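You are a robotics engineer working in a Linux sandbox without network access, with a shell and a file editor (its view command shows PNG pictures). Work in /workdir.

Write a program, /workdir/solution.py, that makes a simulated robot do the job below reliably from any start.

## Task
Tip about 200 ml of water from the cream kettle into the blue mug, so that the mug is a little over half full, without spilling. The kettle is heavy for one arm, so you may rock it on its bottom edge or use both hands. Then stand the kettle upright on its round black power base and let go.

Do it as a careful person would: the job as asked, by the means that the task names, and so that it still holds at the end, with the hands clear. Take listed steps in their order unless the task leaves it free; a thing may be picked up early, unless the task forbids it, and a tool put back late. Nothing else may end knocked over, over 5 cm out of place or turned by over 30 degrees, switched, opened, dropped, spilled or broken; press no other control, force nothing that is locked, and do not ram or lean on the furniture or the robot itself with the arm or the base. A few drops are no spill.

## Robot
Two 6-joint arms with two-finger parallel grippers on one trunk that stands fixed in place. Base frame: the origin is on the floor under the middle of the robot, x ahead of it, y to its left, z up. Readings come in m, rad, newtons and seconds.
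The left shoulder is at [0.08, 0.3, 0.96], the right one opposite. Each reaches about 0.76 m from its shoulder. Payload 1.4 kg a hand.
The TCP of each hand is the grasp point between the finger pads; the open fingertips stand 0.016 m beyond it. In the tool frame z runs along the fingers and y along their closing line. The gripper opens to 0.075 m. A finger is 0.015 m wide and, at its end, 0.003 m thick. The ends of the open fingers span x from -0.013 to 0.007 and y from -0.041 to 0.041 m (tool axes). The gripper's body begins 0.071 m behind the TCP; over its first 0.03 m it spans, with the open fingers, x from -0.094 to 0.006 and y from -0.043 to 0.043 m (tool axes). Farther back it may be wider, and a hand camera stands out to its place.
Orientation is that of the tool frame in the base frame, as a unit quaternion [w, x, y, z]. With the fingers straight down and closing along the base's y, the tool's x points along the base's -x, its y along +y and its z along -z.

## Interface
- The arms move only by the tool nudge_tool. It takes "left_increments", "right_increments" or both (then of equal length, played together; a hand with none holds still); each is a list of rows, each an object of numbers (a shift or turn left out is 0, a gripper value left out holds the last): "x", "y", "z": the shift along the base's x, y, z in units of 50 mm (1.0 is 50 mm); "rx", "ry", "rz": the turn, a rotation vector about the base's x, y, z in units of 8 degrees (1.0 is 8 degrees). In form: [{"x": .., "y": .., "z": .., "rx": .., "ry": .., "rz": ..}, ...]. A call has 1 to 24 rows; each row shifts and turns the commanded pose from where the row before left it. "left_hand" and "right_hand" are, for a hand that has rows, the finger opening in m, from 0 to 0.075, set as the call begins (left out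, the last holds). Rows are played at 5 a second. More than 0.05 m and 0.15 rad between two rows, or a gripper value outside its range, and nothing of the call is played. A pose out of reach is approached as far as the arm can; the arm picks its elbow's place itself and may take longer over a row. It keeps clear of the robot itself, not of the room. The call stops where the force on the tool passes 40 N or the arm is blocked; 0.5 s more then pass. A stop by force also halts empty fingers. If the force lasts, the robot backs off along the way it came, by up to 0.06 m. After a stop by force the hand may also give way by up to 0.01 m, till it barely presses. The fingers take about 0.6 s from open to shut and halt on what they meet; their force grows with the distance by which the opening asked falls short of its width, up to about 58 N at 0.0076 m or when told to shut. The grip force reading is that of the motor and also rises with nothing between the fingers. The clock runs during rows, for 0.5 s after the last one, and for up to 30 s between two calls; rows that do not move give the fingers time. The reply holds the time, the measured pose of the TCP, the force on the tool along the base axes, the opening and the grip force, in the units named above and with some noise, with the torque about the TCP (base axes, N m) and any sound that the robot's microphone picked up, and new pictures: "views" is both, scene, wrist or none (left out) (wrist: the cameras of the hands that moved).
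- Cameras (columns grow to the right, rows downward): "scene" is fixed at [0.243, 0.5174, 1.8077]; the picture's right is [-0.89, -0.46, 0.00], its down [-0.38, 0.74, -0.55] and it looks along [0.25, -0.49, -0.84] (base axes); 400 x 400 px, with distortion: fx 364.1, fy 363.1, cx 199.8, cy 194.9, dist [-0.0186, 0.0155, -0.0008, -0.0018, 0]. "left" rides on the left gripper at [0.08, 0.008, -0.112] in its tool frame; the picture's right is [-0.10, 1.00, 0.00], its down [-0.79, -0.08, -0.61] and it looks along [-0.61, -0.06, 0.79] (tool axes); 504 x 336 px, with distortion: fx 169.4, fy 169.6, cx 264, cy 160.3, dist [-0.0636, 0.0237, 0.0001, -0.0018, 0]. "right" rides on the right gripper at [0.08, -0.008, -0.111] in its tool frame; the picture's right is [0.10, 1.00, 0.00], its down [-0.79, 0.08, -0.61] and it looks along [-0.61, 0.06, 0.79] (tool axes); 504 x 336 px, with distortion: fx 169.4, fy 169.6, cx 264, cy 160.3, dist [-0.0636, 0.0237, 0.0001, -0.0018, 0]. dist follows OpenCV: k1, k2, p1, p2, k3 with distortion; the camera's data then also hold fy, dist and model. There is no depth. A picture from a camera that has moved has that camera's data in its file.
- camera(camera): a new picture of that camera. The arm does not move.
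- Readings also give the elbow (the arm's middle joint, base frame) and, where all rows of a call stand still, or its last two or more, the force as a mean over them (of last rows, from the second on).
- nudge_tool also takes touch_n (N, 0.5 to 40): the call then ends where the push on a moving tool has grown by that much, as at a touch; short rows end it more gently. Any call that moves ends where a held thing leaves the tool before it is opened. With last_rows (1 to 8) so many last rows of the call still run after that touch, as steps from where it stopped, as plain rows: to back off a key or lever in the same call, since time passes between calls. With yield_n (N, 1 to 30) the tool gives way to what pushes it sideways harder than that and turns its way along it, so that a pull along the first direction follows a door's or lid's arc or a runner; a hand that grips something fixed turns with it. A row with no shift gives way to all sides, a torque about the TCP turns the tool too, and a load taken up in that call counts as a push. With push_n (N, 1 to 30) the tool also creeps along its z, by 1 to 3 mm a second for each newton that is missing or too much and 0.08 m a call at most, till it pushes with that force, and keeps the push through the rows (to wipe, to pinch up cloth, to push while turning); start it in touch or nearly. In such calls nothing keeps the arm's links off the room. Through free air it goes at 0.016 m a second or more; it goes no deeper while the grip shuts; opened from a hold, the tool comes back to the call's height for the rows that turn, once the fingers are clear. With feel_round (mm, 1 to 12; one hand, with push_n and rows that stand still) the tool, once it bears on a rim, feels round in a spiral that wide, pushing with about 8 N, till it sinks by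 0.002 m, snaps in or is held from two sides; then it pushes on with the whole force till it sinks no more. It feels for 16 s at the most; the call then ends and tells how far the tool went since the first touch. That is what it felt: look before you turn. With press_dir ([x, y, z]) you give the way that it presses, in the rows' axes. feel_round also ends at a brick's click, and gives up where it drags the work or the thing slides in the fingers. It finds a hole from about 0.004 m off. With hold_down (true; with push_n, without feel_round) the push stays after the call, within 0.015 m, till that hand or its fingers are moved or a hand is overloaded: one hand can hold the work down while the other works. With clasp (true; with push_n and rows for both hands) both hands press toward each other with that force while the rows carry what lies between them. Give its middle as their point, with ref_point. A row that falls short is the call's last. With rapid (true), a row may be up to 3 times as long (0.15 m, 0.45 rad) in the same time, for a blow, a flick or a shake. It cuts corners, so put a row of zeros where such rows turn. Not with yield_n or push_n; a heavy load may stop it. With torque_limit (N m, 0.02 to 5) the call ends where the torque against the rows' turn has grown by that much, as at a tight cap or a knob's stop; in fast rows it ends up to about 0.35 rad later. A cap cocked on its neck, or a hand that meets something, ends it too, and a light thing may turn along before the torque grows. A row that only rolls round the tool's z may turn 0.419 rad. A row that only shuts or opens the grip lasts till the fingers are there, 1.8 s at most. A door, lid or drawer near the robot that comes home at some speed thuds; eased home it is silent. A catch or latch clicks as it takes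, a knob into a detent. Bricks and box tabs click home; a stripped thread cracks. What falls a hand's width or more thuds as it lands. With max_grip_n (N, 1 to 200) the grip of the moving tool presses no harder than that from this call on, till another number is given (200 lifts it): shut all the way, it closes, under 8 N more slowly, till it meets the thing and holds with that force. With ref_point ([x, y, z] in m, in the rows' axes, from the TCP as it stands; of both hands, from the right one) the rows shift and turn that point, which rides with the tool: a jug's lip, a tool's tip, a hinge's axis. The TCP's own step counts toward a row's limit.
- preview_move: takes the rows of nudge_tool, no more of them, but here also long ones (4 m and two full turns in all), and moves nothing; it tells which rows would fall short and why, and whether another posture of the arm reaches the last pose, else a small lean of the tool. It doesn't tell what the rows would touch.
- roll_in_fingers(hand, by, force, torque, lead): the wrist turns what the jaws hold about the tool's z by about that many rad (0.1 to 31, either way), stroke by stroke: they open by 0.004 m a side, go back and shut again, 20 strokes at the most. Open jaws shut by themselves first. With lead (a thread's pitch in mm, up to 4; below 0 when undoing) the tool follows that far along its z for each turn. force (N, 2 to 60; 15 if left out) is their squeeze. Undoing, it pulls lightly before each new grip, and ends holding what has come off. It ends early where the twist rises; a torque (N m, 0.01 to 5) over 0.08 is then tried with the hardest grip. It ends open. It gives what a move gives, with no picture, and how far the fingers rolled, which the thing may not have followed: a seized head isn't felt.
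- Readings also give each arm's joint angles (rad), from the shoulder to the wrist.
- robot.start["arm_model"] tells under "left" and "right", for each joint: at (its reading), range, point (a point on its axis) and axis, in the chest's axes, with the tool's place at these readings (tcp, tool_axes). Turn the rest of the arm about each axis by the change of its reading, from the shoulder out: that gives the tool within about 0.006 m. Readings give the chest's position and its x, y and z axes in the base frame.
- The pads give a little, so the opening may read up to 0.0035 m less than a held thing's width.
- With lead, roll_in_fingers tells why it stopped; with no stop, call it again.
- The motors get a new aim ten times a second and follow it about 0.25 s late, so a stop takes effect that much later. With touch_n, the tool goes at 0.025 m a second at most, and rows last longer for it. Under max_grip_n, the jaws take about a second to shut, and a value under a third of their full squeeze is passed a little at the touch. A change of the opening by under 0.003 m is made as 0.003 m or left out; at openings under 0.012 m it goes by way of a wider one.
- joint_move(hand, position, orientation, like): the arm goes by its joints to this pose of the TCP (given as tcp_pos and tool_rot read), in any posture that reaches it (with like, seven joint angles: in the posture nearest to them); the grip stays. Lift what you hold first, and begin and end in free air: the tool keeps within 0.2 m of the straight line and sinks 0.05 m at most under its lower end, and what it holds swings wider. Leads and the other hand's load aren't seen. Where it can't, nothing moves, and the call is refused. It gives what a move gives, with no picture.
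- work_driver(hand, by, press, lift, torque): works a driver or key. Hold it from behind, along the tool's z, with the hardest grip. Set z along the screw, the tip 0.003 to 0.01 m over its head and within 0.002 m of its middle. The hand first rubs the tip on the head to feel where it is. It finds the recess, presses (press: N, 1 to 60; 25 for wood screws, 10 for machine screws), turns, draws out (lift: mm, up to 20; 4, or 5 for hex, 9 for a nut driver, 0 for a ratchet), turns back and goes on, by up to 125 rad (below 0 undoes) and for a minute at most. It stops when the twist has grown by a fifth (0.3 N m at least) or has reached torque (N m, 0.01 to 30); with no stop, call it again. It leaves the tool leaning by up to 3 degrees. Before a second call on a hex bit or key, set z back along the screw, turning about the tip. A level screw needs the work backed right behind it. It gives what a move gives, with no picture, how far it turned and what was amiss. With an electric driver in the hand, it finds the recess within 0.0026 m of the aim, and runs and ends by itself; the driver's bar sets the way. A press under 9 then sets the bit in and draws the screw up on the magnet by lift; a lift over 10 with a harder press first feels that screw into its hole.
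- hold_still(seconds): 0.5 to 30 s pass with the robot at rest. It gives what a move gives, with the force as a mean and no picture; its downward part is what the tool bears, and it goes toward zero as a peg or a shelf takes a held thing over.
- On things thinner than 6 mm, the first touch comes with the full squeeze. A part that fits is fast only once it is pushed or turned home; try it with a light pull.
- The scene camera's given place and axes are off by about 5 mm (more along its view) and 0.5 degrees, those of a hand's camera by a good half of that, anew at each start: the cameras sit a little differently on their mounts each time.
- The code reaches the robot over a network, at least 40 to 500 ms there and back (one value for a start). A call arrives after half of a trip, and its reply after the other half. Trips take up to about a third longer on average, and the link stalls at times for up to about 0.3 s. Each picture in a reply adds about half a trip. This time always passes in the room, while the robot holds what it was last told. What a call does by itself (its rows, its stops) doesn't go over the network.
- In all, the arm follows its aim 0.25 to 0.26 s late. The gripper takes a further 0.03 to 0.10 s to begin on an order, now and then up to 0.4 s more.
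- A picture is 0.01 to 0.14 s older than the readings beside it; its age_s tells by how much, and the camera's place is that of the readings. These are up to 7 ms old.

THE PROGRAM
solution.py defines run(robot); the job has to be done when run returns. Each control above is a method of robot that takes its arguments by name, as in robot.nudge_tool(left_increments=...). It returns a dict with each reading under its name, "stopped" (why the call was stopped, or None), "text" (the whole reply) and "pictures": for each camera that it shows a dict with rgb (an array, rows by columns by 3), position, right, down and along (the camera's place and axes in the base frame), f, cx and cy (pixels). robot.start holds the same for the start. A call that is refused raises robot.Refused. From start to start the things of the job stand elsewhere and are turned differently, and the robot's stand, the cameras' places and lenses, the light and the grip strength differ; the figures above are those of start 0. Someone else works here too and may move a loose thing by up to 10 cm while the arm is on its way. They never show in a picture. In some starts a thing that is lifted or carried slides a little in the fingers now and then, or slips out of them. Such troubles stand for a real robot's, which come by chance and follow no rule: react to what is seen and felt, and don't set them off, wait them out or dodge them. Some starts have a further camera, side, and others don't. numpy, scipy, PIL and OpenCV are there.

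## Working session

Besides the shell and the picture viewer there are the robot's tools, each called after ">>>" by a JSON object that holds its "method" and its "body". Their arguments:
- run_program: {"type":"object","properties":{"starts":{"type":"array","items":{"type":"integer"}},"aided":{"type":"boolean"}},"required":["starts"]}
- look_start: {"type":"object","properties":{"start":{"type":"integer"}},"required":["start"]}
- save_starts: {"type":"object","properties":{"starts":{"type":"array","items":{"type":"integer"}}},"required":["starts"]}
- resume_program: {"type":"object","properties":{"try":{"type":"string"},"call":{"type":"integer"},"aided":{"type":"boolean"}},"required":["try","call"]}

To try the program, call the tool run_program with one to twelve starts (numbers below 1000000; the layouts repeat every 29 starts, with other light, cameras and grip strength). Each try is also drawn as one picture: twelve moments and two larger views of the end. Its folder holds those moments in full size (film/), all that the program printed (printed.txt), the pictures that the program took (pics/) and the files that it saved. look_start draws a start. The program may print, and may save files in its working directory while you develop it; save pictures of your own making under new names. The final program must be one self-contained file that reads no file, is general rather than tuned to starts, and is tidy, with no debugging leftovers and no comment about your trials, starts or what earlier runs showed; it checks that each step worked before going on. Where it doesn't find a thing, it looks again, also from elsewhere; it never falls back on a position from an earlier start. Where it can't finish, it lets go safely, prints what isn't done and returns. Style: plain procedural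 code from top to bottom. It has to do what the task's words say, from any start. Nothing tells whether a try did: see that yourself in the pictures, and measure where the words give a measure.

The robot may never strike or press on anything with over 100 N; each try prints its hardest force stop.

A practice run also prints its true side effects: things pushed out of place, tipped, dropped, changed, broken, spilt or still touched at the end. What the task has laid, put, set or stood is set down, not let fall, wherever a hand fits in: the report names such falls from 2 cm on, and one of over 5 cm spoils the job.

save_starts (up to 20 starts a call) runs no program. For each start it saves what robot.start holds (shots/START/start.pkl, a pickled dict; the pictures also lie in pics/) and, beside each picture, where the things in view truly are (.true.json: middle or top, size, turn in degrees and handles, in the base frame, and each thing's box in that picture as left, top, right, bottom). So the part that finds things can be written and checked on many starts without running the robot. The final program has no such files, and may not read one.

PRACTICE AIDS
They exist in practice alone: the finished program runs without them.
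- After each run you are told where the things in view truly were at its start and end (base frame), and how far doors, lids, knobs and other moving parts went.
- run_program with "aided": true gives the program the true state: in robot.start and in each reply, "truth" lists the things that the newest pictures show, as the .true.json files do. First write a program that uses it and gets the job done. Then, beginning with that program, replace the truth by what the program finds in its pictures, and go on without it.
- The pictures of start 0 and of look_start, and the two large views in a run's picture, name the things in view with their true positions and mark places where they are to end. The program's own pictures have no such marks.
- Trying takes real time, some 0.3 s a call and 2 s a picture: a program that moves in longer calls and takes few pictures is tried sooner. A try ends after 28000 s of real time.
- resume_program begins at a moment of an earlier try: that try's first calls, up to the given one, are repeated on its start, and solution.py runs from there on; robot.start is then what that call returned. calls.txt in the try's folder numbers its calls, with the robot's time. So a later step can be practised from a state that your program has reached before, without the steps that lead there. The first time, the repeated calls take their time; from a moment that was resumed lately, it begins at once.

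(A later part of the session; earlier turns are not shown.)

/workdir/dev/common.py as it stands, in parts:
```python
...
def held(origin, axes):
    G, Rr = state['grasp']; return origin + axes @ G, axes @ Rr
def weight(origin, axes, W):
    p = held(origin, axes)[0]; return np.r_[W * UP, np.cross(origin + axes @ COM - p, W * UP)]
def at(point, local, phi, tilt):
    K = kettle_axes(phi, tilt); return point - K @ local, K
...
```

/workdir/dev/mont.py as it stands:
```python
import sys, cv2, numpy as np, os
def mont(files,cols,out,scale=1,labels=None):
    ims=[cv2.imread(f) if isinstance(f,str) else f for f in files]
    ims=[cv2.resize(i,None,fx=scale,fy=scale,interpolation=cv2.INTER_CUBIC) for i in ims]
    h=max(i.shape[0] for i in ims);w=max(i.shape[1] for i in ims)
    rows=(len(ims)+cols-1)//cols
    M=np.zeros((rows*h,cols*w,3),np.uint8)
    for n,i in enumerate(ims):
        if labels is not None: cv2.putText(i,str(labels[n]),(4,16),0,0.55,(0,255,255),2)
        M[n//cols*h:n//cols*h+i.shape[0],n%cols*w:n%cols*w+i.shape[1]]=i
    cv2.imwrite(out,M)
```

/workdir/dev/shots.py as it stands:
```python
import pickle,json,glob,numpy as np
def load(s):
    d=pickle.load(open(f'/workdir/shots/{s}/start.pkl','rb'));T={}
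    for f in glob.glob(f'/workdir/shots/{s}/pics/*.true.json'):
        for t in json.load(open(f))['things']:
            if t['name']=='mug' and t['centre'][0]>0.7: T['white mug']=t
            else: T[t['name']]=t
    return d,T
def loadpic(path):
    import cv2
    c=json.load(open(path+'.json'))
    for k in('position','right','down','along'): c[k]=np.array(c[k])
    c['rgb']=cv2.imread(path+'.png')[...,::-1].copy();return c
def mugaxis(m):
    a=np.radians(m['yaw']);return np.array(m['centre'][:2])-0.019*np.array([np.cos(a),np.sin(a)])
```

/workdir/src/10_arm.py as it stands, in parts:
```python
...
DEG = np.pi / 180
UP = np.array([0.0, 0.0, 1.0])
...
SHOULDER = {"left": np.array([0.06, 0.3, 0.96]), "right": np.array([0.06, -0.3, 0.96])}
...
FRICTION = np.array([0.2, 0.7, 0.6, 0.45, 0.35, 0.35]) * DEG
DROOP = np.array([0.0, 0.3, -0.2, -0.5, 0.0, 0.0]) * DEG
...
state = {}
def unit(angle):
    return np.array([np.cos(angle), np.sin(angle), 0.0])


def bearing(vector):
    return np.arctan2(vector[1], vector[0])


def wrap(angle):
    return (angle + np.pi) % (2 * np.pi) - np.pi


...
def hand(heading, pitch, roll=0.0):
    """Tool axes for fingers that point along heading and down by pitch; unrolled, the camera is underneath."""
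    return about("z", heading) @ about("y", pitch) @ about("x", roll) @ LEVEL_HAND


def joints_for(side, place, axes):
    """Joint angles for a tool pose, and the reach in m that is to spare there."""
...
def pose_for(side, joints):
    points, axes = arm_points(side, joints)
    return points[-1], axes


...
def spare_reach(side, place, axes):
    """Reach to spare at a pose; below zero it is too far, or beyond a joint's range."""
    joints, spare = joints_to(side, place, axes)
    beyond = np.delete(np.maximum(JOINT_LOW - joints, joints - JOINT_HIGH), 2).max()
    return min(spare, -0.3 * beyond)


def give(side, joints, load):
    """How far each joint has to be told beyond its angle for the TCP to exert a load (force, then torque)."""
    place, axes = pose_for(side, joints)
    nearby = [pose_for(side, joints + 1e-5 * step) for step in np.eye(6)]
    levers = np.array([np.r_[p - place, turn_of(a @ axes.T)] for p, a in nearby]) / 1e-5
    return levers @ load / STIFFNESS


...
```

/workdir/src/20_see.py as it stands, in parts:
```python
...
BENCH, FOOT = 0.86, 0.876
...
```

>>> {"method": "resume_program", "body": {"try": "033_start6", "call": 28}}

```text
start 6: the program ran to its end; ended at 51 s after 3 calls; force stops 0; side effects: kettle tipped; kettle is still touched; picture: runs/035_start6/film.png
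truly, at the start (base frame, m): kettle middle [0.76, 0.087, 0.974], turned -90.0 degrees; mug middle [0.382, 0.188, 0.907], turned 48.0 degrees; kettle base middle [0.76, 0.118, 0.871], turned -90.0 degrees; ukulele a string middle [0.394, -0.227, 0.929], slid to -0.0 (shut 0.0, open 0.003); ukulele e string middle [0.405, -0.227, 0.929], slid to -0.0 (shut 0.0, open 0.003); ukulele c string middle [0.417, -0.228, 0.929], slid to -0.0 (shut 0.0, open 0.003); ukulele a peg middle [0.362, -0.427, 0.898], turned to 0.0 degrees (shut -180.0, open 180.0); ukulele g string middle [0.428, -0.228, 0.929], slid to -0.0 (shut 0.0, open 0.003); ukulele e peg middle [0.36, -0.463, 0.898], turned to 0.0 degrees (shut -180.0, open 180.0); ukulele g peg middle [0.446, -0.43, 0.898], turned to -0.0 degrees (shut -180.0, open 180.0); cleaning sponge middle [0.56, 0.18, 0.875]; ukulele middle [0.41, -0.241, 0.894], turned 178.0 degrees; ukulele c peg middle [0.445, -0.466, 0.898], turned to -0.0 degrees (shut -180.0, open 180.0); foam windscreen middle [0.54, -0.43, 0.889]; bench tuner middle [0.56, -0.15, 0.87], turned -90.0 degrees; hand microphone middle [0.39, -0.629, 0.884], turned 95.0 degrees
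truly, at the end (base frame, m): kettle middle [0.602, 0.111, 1.008], turned -165.0 degrees; mug middle [0.382, 0.188, 0.907], turned 48.0 degrees; kettle base middle [0.744, 0.103, 0.871], turned -107.0 degrees; kettle lid middle [0.697, 0.118, 1.051], turned to -0.0 degrees (shut 0.0, open 82.0); kettle switch middle [0.516, 0.2, 0.988], turned to -0.0 degrees (shut 0.0, open 14.0); ukulele a string middle [0.394, -0.227, 0.929], slid to -0.0 (shut 0.0, open 0.003); ukulele e string middle [0.405, -0.227, 0.929], slid to -0.0 (shut 0.0, open 0.003); ukulele c string middle [0.417, -0.228, 0.929], slid to -0.0 (shut 0.0, open 0.003); ukulele g string middle [0.428, -0.228, 0.929], slid to -0.0 (shut 0.0, open 0.003); cleaning sponge middle [0.561, 0.179, 0.876]; metronome rod middle [0.641, -0.13, 0.99], turned to -0.0 degrees (shut -30.0, open 30.0); ukulele a peg middle [0.362, -0.427, 0.898], turned to 0.0 degrees (shut -180.0, open 180.0); metronome run knob middle [0.622, -0.1, 0.896], turned to 0.0 degrees (shut 0.0, open 90.0); ukulele g peg middle [0.446, -0.43, 0.898], turned to -0.0 degrees (shut -180.0, open 180.0); ukulele e peg middle [0.36, -0.463, 0.898], turned to 0.0 degrees (shut -180.0, open 180.0); metronome middle [0.678, -0.13, 0.965], turned -90.0 degrees
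truly, parts that move: ukulele a string slides from 0 (shut) to 3 (open) mm: -0 at the start, -0 to -0 on the way, -0 at the end; ukulele e string slides from 0 (shut) to 3 (open) mm: -0 at the start, -0 to -0 on the way, -0 at the end; ukulele c string slides from 0 (shut) to 3 (open) mm: -0 at the start, -0 to -0 on the way, -0 at the end; ukulele a peg turns from -180 (shut) to 180 (open) degrees: 0 at the start, 0 to 0 on the way, 0 at the end; ukulele g string slides from 0 (shut) to 3 (open) mm: -0 at the start, -0 to -0 on the way, -0 at the end; ukulele e peg turns from -180 (shut) to 180 (open) degrees: 0 at the start, 0 to 0 on the way, 0 at the end; ukulele g peg turns from -180 (shut) to 180 (open) degrees: -0 at the start, -0 to -0 on the way, -0 at the end; ukulele c peg turns from -180 (shut) to 180 (open) degrees: -0 at the start, -0 to -0 on the way, -0 at the end
[160, 0, 20] 0 moved [160 -1 2] lag 98 [-29 9 93] None
[5, 0, 3] 6 moved [13 0 -17] lag 119 [-37 8 112] None
[5, 0, 3] 6 moved [19 1 -93] lag 215 [-51 8 209] stopped in row 2 (left hand): the arm was blocked; the commanded pose is now the measured one
```

```bash
cd /workdir; cat > dev/lag3.py <<'E'
exec(open('/workdir/src/10_arm.py').read()+open('/workdir/src/20_see.py').read()+open('/workdir/dev/common.py').read())
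for s in SHOULDER: state[s]={'error':np.zeros(6)}
ST={'A1':((0.772,0.161),-45),'A2':((0.772,0.091),-45),'B1':((0.76,0.118),-90),'B2':((0.76,0.018),-90),'B3':((0.81,0.118),-90),'B4':((0.76,0.068),-90),'B5':((0.76,-0.032),-90)}
def lag(side,P,W=15):
    p,R=held(*P);j,sp=joints_for(side,p,R);g=give(side,j,weight(*P,W));j2=j+g+DROOP+FRICTION*np.sign(g)
    return np.linalg.norm(pose_for(side,j2)[0]-p)*1000,spare_reach(side,p,R)*1000,j
if __name__=='__main__':
  for st,(c,a0) in ST.items():
    for side,sg in (('left',-1),('right',-1),('right',1)):
        if side=='right' and st[0]=='A':continue
        c0=np.r_[c,FOOT];h=bearing(c0-SHOULDER[side])
        for dr in (0,0.03):
            c1=c0-dr*unit(h);s=f'{st} {side[0]}{sg:+d} d{dr} '
            for rel in (30,45,60,75,90):
                phi=h-sg*rel*DEG
                state['grasp']=(np.array([-0.1225,0,0.14]),hand(sg*83*DEG,-10*DEG))
                piv=c1+0.08*unit(phi)
                s0=lag(side,at(piv,TOE,phi,0))[1]
                r=[lag(side,at(piv+0.02*UP,TOE,phi,t*DEG)) for t in (10,30)]
                s+=f'| {rel}({wrap(phi+np.pi-a0*DEG)/DEG:4.0f}) s{s0:4.0f} '+' '.join(f'{x[1]:3.0f}/{x[0]:3.0f}' for x in r)
            print(s)
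E
python dev/lag3.py
```

```text
A1 l-1 d0 | 30(-116) s  82  45/156 -39/148| 45(-101) s 101  68/174  -7/169| 60( -86) s  97  73/186  16/187| 75( -71) s  73  59/187  26/192| 90( -56) s  32  29/177  22/186
A1 l-1 d0.03 | 30(-116) s  98  74/147 -12/143| 45(-101) s 128  97/165  21/164| 60( -86) s 127 101/177  44/178| 75( -71) s 102  88/177  54/183| 90( -56) s  61  57/168  50/177
A2 l-1 d0 | 30(-121) s  65  29/161 -55/152| 45(-106) s  84  52/179 -22/170| 60( -91) s  81  56/191   1/190| 75( -76) s  57  43/192  10/196| 90( -61) s  16  13/182   6/190
A2 l-1 d0.03 | 30(-121) s  95  58/152 -27/145| 45(-106) s 114  81/170   6/168| 60( -91) s 111  85/182  29/183| 75( -76) s  86  72/182  39/188| 90( -61) s  45  42/173  34/182
B1 l-1 d0 | 30( -75) s  84  47/155 -37/147| 45( -60) s 103  70/173  -5/169| 60( -45) s  99  75/185  18/186| 75( -30) s  75  61/186  28/191| 90( -15) s  34  31/177  24/185
B1 l-1 d0.03 | 30( -75) s  96  76/146 -10/143| 45( -60) s 126  99/164  23/164| 60( -45) s 129 104/176  46/178| 75( -30) s 104  90/177  56/183| 90( -15) s  63  59/167  52/177
B1 r-1 d0 | 30( -29) s  -7 -42/176 -124/188| 45( -14) s  12 -19/196 -91/193| 60(   1) s   8 -15/209 -69/202| 75(  16) s -15 -28/208 -59/206| 90(  31) s -55 -57/198 -63/200
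B1 r-1 d0.03 | 30( -29) s  23 -12/170 -96/171| 45( -14) s  41  10/192 -63/181| 60(   1) s  38  14/204 -40/194| 75(  16) s  14   1/205 -30/199| 90(  31) s -26 -28/190 -35/193
B1 r+1 d0 | 30( -89) s  -7 -42/176 -124/188| 45(-104) s  12 -19/196 -91/192| 60(-119) s   8 -15/209 -69/201| 75(-134) s -15 -28/208 -59/206| 90(-149) s -55 -57/198 -63/200
B1 r+1 d0.03 | 30( -89) s  23 -12/170 -96/171| 45(-104) s  41  10/192 -63/180| 60(-119) s  38  14/204 -40/194| 75(-134) s  14   1/205 -30/199| 90(-149) s -26 -28/190 -35/193
B2 l-1 d0 | 30( -82) s  53  17/165 -67/157| 45( -67) s  72  40/183 -34/173| 60( -52) s  68  44/195 -11/190| 75( -37) s  44  31/196  -1/197| 90( -22) s   4   1/186  -6/190
B2 l-1 d0.03 | 30( -82) s  83  46/156 -39/147| 45( -67) s 102  69/174  -6/169| 60( -52) s  98  73/186  17/186| 75( -37) s  74  60/186  27/191| 90( -22) s  33  30/177  22/185
B2 r-1 d0 | 30( -36) s  39   3/169 -80/163| 45( -21) s  58  26/188 -47/176| 60(  -6) s  54  30/199 -25/191| 75(   9) s  31  17/200 -15/198| 90(  24) s -10 -13/187 -19/191
B2 r-1 d0.03 | 30( -36) s  69  32/160 -52/151| 45( -21) s  88  55/178 -19/170| 60(  -6) s  84  60/190   4/190| 75(   9) s  60  46/191  13/195| 90(  24) s  19  16/182   9/189
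B2 r+1 d0 | 30( -96) s  39   3/169 -80/163| 45(-111) s  58  26/188 -47/175| 60(-126) s  54  30/199 -25/191| 75(-141) s  31  17/200 -15/198| 90(-156) s -10 -13/187 -19/191
B2 r+1 d0.03 | 30( -96) s  69  32/160 -52/151| 45(-111) s  88  55/178 -19/170| 60(-126) s  84  60/190   4/190| 75(-141) s  60  46/191  13/195| 90(-156) s  19  16/182   9/189
B3 l-1 d0 | 30( -74) s  36   1/169 -83/165| 45( -59) s  55  23/188 -50/176| 60( -44) s  51  28/200 -27/191| 75( -29) s  28  14/201 -17/198| 90( -14) s -12 -15/187 -22/191
B3 l-1 d0.03 | 30( -74) s  66  30/161 -55/152| 45( -59) s  85  52/179 -22/170| 60( -44) s  81  57/191   1/190| 75( -29) s  57  43/192  11/196| 90( -14) s  16  13/182   6/190
B3 r-1 d0 | 30( -31) s -49 -84/191 -165/218| 45( -16) s -31 -62/207 -133/215| 60(  -1) s -35 -57/219 -110/220| 75(  14) s -58 -70/220 -100/222| 90(  29) s -97 -99/216 -104/217
B3 r-1 d0.03 | 30( -31) s -20 -55/179 -137/198| 45( -16) s  -2 -32/199 -104/199| 60(  -1) s  -5 -28/211 -81/206| 75(  14) s -28 -41/211 -72/210| 90(  29) s -68 -70/203 -76/205
B3 r+1 d0 | 30( -91) s -49 -84/192 -165/218| 45(-106) s -31 -62/207 -133/215| 60(-121) s -35 -57/218 -110/220| 75(-136) s -58 -70/220 -100/222| 90(-151) s -97 -99/217 -104/217
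B3 r+1 d0.03 | 30( -91) s -20 -55/180 -137/198| 45(-106) s  -2 -32/199 -104/199| 60(-121) s  -5 -28/211 -81/206| 75(-136) s -28 -41/211 -72/210| 90(-151) s -68 -70/203 -76/205
B4 l-1 d0 | 30( -78) s  70  34/160 -51/151| 45( -63) s  89  56/178 -18/170| 60( -48) s  85  61/190   5/189| 75( -33) s  61  47/190  15/195| 90( -18) s  21  17/181  10/189
B4 l-1 d0.03 | 30( -78) s  99  63/150 -23/144| 45( -63) s 119  85/169  10/167| 60( -48) s 115  90/180  33/182| 75( -33) s  91  76/181  43/187| 90( -18) s  49  46/172  38/181
B4 r-1 d0 | 30( -32) s  17 -18/171 -101/174| 45( -17) s  36   5/194 -68/183| 60(  -2) s  33   9/206 -45/195| 75(  13) s   9  -4/205 -36/200| 90(  28) s -31 -34/191 -40/194
B4 r-1 d0.03 | 30( -32) s  47  11/167 -73/159| 45( -17) s  66  34/185 -40/173| 60(  -2) s  62  38/197 -17/190| 75(  13) s  38  25/198  -7/197| 90(  28) s  -2  -5/186 -11/190
B4 r+1 d0 | 30( -92) s  17 -18/171 -101/174| 45(-107) s  36   5/194 -68/183| 60(-122) s  33   9/206 -45/195| 75(-137) s   9  -4/205 -36/200| 90(-152) s -31 -34/191 -40/194
B4 r+1 d0.03 | 30( -92) s  47  11/167 -73/160| 45(-107) s  66  34/185 -40/173| 60(-122) s  62  38/197 -17/190| 75(-137) s  38  25/198  -7/198| 90(-152) s  -2  -5/186 -11/190
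B5 l-1 d0 | 30( -85) s  33  -2/169 -86/166| 45( -70) s  52  20/189 -53/177| 60( -55) s  49  25/201 -30/192| 75( -40) s  25  11/202 -20/198| 90( -25) s -15 -18/188 -25/192
B5 l-1 d0.03 | 30( -85) s  63  27/162 -57/153| 45( -70) s  82  49/180 -25/171| 60( -55) s  78  54/192  -2/190| 75( -40) s  54  40/193   8/196| 90( -25) s  14  10/183   4/190
B5 r-1 d0 | 30( -39) s  58  22/163 -62/155| 45( -24) s  77  45/182 -29/172| 60(  -9) s  73  49/193  -6/190| 75(   6) s  49  36/194   3/197| 90(  21) s   9   6/185  -1/190
B5 r-1 d0.03 | 30( -39) s  88  51/154 -34/146| 45( -24) s 107  74/172  -1/169| 60(  -9) s 103  78/184  22/185| 75(   6) s  79  64/185  32/190| 90(  21) s  38  34/175  27/184
B5 r+1 d0 | 30( -99) s  58  22/163 -62/155| 45(-114) s  77  45/182 -29/171| 60(-129) s  73  49/193  -6/190| 75(-144) s  49  36/194   3/197| 90(-159) s   9   6/185  -1/190
B5 r+1 d0.03 | 30( -99) s  88  51/154 -34/146| 45(-114) s 107  74/172  -1/169| 60(-129) s 103  78/184  22/185| 75(-144) s  79  64/185  32/190| 90(-159) s  38  34/175  27/184
```

```bash
cd /workdir; cat dev/vis.py | head -40; ls runs/031_start6 runs/030_start1
```

```text
import sys,glob,pickle,json,os; sys.path.insert(0,'/workdir/dev')
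for f in sorted(glob.glob('/workdir/src/[12]*.py')): exec(compile(open(f).read(),f,'exec'))
from shots import load,loadpic
from mont import mont
np.set_printoptions(precision=4,suppress=True,linewidth=170)
def tk(T):
    k=T['kettle'];a=k['yaw']*DEG;return np.r_[np.array(k['centre'][:2])-0.0315*unit(a)[:2],wrap(a+np.pi),0,0]
def tm(T):
    k=T['mug'];a=k['yaw']*DEG;return np.r_[np.array(k['centre'][:2])-0.019*unit(a)[:2],a]
def wristpic(path,width=0.075):
    "a saved wrist picture; the hand's pose is rebuilt from the camera's"
    c=loadpic(path);side=path.split('_')[-1];sg=1 if side=='left' else -1
    M=np.array([[-0.10*sg,1,0],[-0.79,-0.08*sg,-0.61],[-0.61,-0.06*sg,0.79]]).T
    u,_,v=np.linalg.svd(np.c_[c['right'],c['down'],c['along']]@M.T);R=u@v
    p=c['position']-R@[0.08,0.008*sg,-0.112];q=Rotation.from_matrix(R).as_quat()
    other='right' if sg==1 else 'left'
    state['reply']={side+'_tcp_pos':p,side+'_tool_rot':q[[3,0,1,2]],side+'_grip_width':width,other+'_tcp_pos':[0.0,-0.7*sg,0.8],other+'_tool_rot':[0,0,1,0],other+'_grip_width':0.075}
    return prepare(c,side)
def overlay(pic,model,values,s=3,margin=14,mask=False):
    im=pic['rgb'][...,::-1].copy()
    if mask: im[pic['layers'][...,2]<0.5,2]=120
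    im=cv2.resize(im,None,fx=s,fy=s,interpolation=cv2.INTER_CUBIC)
    px,n,k=outline_in(pic,model,values);u=(px(values)+0.5)*s-0.5
    for x,kk in zip(u,k): cv2.circle(im,tuple(np.round(x*16).astype(int).tolist()),16,[(0,255,0),(0,255,255),(0,0,255)][int(kk)],-1,cv2.LINE_AA,4)
    a=np.maximum(u.min(0)-margin*s,0).astype(int);b=(u.max(0)+margin*s).astype(int)
    return im[a[1]:b[1],a[0]:b[0]].copy()
def coarse(pic,model,values,span=40):
    px,n,k=outline_in(pic,model,values);g=np.arange(-span,span+1,2.0);sh=np.stack(np.meshgrid(g,g),-1).reshape(-1,1,2)
    st,seen=edge_strength(pic['layers'],px(values)+sh,n,k,2.5);b=sh[np.argmax(np.minimum(st,0.4).mean(1)),0]
    J=np.stack([(px(values+1e-4*np.eye(len(values))[i])-px(values)).mean(0)/1e-4 for i in range(6)],1);W=np.diag([0.05]*3+[0.01]*3)**2
    v=values.copy();v[:6]+=W@J.T@np.linalg.solve(J@W@J.T,b);return v
runs/030_start1:
calls.txt
film
film.png
fits.pkl
log.pkl
pics
printed.txt
solution.py
states.pkl

runs/031_start6:
calls.txt
film
film.png
fits.pkl
log.pkl
pics
printed.txt
solution.py
states.pkl
```

```bash
cd /workdir; ls; ls src dev runs; cat src/10_arm.py
```

```text
dev
pics
runs
shots
solution.py
src
start0
view
dev:
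cal.py
common.py
crop.py
e1.py
e10.py
e11.py
e12.py
e13.py
e14.py
e15.py
e16.py
e17.py
e18.py
e19.py
e2.py
e20.py
e3.py
e4.py
e5.py
e6.py
e7.py
e8.py
e9.py
feas.py
kin.py
lag.py
lag2.py
lag3.py
last.sh
lib.py
m.py
map.py
mk.sh
mont.py
ov.py
rect.py
rect2.py
shots.py
tab.py
vis.py
watch.py

runs:
003_start23
004_start23
005_start23
006_start23
007_start23
008_start23
009_start23
010_start23
011_start23
012_start4
013_start23
014_start4
015_start23
016_start23
017_start4
018_start4
018_start6
019_start6
020_start6
021_start6
022_start6
023_start6
024_start6
025_start6
026_start6
027_start6
028_start6
029_start1
030_start1
030_start12
030_start2
030_start3
030_start7
030_start9
031_start6
032_start6
033_start6
034_start6
035_start6

src:
10_arm.py
20_see.py
dbg.py
import cv2
import numpy as np
from scipy.spatial.transform import Rotation

DEG = np.pi / 180
UP = np.array([0.0, 0.0, 1.0])

# The arms: joints are base turn, shoulder, elbow, wrist pitch, wrist yaw and roll.
SHOULDER = {"left": np.array([0.06, 0.3, 0.96]), "right": np.array([0.06, -0.3, 0.96])}
UPPER_ARM, FOREARM, WRIST_LINK, ELBOW_BEND = 0.264, 0.25234, 0.074, 0.24008
WRIST_TO_TCP = np.array([0.044, 0.0, 0.1663])
LEVEL_HAND = np.array([[0, 0, 1.0], [0, 1, 0], [-1, 0, 0]])
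JOINT_LOW = np.array([-140, -85, 19, -86, -86, -116]) * DEG
JOINT_HIGH = np.array([140, 116, 170, 86, 86, 116]) * DEG
STIFFNESS = np.array([80, 80, 80, 28, 10, 11.0])
FRICTION = np.array([0.2, 0.7, 0.6, 0.45, 0.35, 0.35]) * DEG
DROOP = np.array([0.0, 0.3, -0.2, -0.5, 0.0, 0.0]) * DEG

# The newest reply, and for each arm what it was asked for and what it was told.
state = {}


def unit(angle):
    return np.array([np.cos(angle), np.sin(angle), 0.0])


def bearing(vector):
    return np.arctan2(vector[1], vector[0])


def wrap(angle):
    return (angle + np.pi) % (2 * np.pi) - np.pi


def flat(vector):
    return np.hypot(vector[0], vector[1])


def turn(vector):
    return Rotation.from_rotvec(vector).as_matrix()


def turn_of(matrix):
    return Rotation.from_matrix(matrix).as_rotvec()


def about(axis, angle):
    c, s = np.cos(angle), np.sin(angle)
    if axis == "x":
        return np.array([[1, 0, 0], [0, c, -s], [0, s, c]])
    if axis == "y":
        return np.array([[c, 0, s], [0, 1, 0], [-s, 0, c]])
    return np.array([[c, -s, 0], [s, c, 0], [0, 0, 1]])


def hand(heading, pitch, roll=0.0):
    """Tool axes for fingers that point along heading and down by pitch; unrolled, the camera is underneath."""
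    return about("z", heading) @ about("y", pitch) @ about("x", roll) @ LEVEL_HAND


def joints_for(side, place, axes):
    """Joint angles for a tool pose, and the reach in m that is to spare there."""
    wrist = place - axes @ WRIST_TO_TCP - SHOULDER[side]
    swing = bearing(wrist)
    local = about("z", -swing) @ axes @ LEVEL_HAND.T
    yaw = np.arcsin(np.clip(local[1, 0], -1, 1))
    pitch = np.arctan2(-local[2, 0], local[0, 0])
    rest = (about("y", pitch) @ about("z", yaw)).T @ local
    out = flat(wrist) - 0.02 - WRIST_LINK * np.cos(pitch)
    up = wrist[2] + WRIST_LINK * np.sin(pitch)
    span = np.hypot(out, up)
    reached = min(span, UPPER_ARM + FOREARM - 0.0012)
    bend = np.arccos(max((reached**2 - UPPER_ARM**2 - FOREARM**2) / (2 * UPPER_ARM * FOREARM), -1))
    shoulder = np.arctan2(out, up) - np.arctan2(FOREARM * np.sin(bend), UPPER_ARM + FOREARM * np.cos(bend))
    elbow = bend + ELBOW_BEND
    angles = [swing, shoulder, elbow, pitch + np.pi / 2 - shoulder - elbow, yaw, np.arctan2(rest[2, 1], rest[1, 1])]
    return np.array(angles), UPPER_ARM + FOREARM - span


def arm_points(side, joints):
    """Shoulder, elbow, forearm's end, wrist and TCP for these joint angles, and the tool axes."""
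    swing, shoulder, elbow, wrist_pitch, yaw, roll = joints
    fore, pitch = shoulder + elbow - ELBOW_BEND, shoulder + elbow + wrist_pitch - np.pi / 2
    links = [[0.02, 0, 0], [UPPER_ARM * np.sin(shoulder), 0, UPPER_ARM * np.cos(shoulder)],
             [FOREARM * np.sin(fore), 0, FOREARM * np.cos(fore)],
             [WRIST_LINK * np.cos(pitch), 0, -WRIST_LINK * np.sin(pitch)]]
    points = np.cumsum(links, axis=0) @ about("z", swing).T + SHOULDER[side]
    axes = about("z", swing) @ about("y", pitch) @ about("z", yaw) @ about("x", roll) @ LEVEL_HAND
    return np.vstack([points, points[-1] + axes @ WRIST_TO_TCP]), axes


def pose_for(side, joints):
    points, axes = arm_points(side, joints)
    return points[-1], axes


def joints_to(side, place, axes):
    """As joints_for, but for a true pose: allows for the error last seen in the hand's reading."""
    error = state[side]["error"]
    return joints_for(side, place - error[3:], turn(-error[:3]) @ axes)


def spare_reach(side, place, axes):
    """Reach to spare at a pose; below zero it is too far, or beyond a joint's range."""
    joints, spare = joints_to(side, place, axes)
    beyond = np.delete(np.maximum(JOINT_LOW - joints, joints - JOINT_HIGH), 2).max()
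    return min(spare, -0.3 * beyond)


def give(side, joints, load):
    """How far each joint has to be told beyond its angle for the TCP to exert a load (force, then torque)."""
    place, axes = pose_for(side, joints)
    nearby = [pose_for(side, joints + 1e-5 * step) for step in np.eye(6)]
    levers = np.array([np.r_[p - place, turn_of(a @ axes.T)] for p, a in nearby]) / 1e-5
    return levers @ load / STIFFNESS


def measured(side):
    w, x, y, z = state["reply"][side + "_tool_rot"]
    return np.array(state["reply"][side + "_tcp_pos"]), Rotation.from_quat([x, y, z, w]).as_matrix()


def grip_width(side):
    return state["reply"][side + "_grip_width"]


def corrected(side, place, axes):
    error = state[side]["error"]
    return place + error[3:], turn(error[:3]) @ axes


def actual(side):
    return corrected(side, *measured(side))


def sent(side):
    return corrected(side, *pose_for(side, state[side]["joints"]))


def restart_from_here(side):
    state.setdefault(side, {"error": np.zeros(6)}).update(
        told=measured(side), joints=joints_for(side, *measured(side))[0], way=np.zeros(6), trim=np.zeros(6))


def line(side, place, axes=None, step=0.03, swing=0.11):
    """Poses on a straight line from where the hand was last sent."""
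    start, start_axes = sent(side)
    whole = np.zeros(3) if axes is None else turn_of(axes @ start_axes.T)
    count = max(1, int(np.ceil(max(np.linalg.norm(place - start) / step, np.linalg.norm(whole) / swing))))
    return [(start + (place - start) * k / count, turn(whole * k / count) @ start_axes) for k in range(1, count + 1)]


def follow(robot, side, poses, opening=None, loads=None, **options):
    """Takes a hand through poses, allowing for the joints' droop and friction. False if it was stopped."""
    arm, rows, told = state[side], [], [state[side]["told"]]
    for index, (place, axes) in enumerate(poses):
        joints = joints_to(side, place, axes)[0]
        arm["way"] = np.clip(arm["way"] + (joints - arm["joints"]) / (0.4 * DEG), -1, 1)
        arm["joints"] = joints
        aim = joints + DROOP + FRICTION * arm["way"] + arm["trim"]
        if loads is not None:
            aim = aim + give(side, joints, loads[index])
        goal, goal_axes = pose_for(side, np.clip(aim, JOINT_LOW, JOINT_HIGH))
        start, start_axes = told[-1]
        shift, spin = goal - start, turn_of(goal_axes @ start_axes.T)
        count = int(max(np.linalg.norm(shift) / 0.048, np.linalg.norm(spin) / 0.145)) + 1
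        row = dict(zip(("x", "y", "z", "rx", "ry", "rz"), (np.r_[shift / 0.05, spin / (8 * DEG)] / count).tolist()))
        rows += [row] * count
        told.append((goal, goal_axes))
    arm["told"] = told[-1]
    if opening is not None:
        options[side + "_hand"] = opening
    for first in range(0, len(rows), 24):
        state["reply"] = robot.nudge_tool(**{side + "_increments": rows[first:first + 24]}, **options)
        if state["reply"]["stopped"]:
            print(f"The {side} arm was stopped: {state['reply']['stopped']}")
            restart_from_here(side)
            return False
    return True


def move(robot, side, place, axes=None, step=0.03, **options):
    return follow(robot, side, line(side, place, axes, step), **options)


def set_fingers(robot, side, opening, force=200, rows=5):
    return follow(robot, side, [sent(side)] * rows, opening, max_grip_n=force)


def settle(robot, side, within=0.0025, tries=4):
    """In free air, trims the command till the hand reads where it was sent."""
    arm = state[side]
    for _ in range(tries):
        if np.linalg.norm(actual(side)[0] - sent(side)[0]) < within:
            break
        miss = arm["joints"] - joints_for(side, *measured(side))[0]
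        arm["way"] = np.clip(arm["way"] + miss / (0.4 * DEG), -1, 1)
        arm["trim"] = np.clip(arm["trim"] + 0.5 * miss, -1.5 * DEG, 1.5 * DEG)
        follow(robot, side, [sent(side)] * 2)
```

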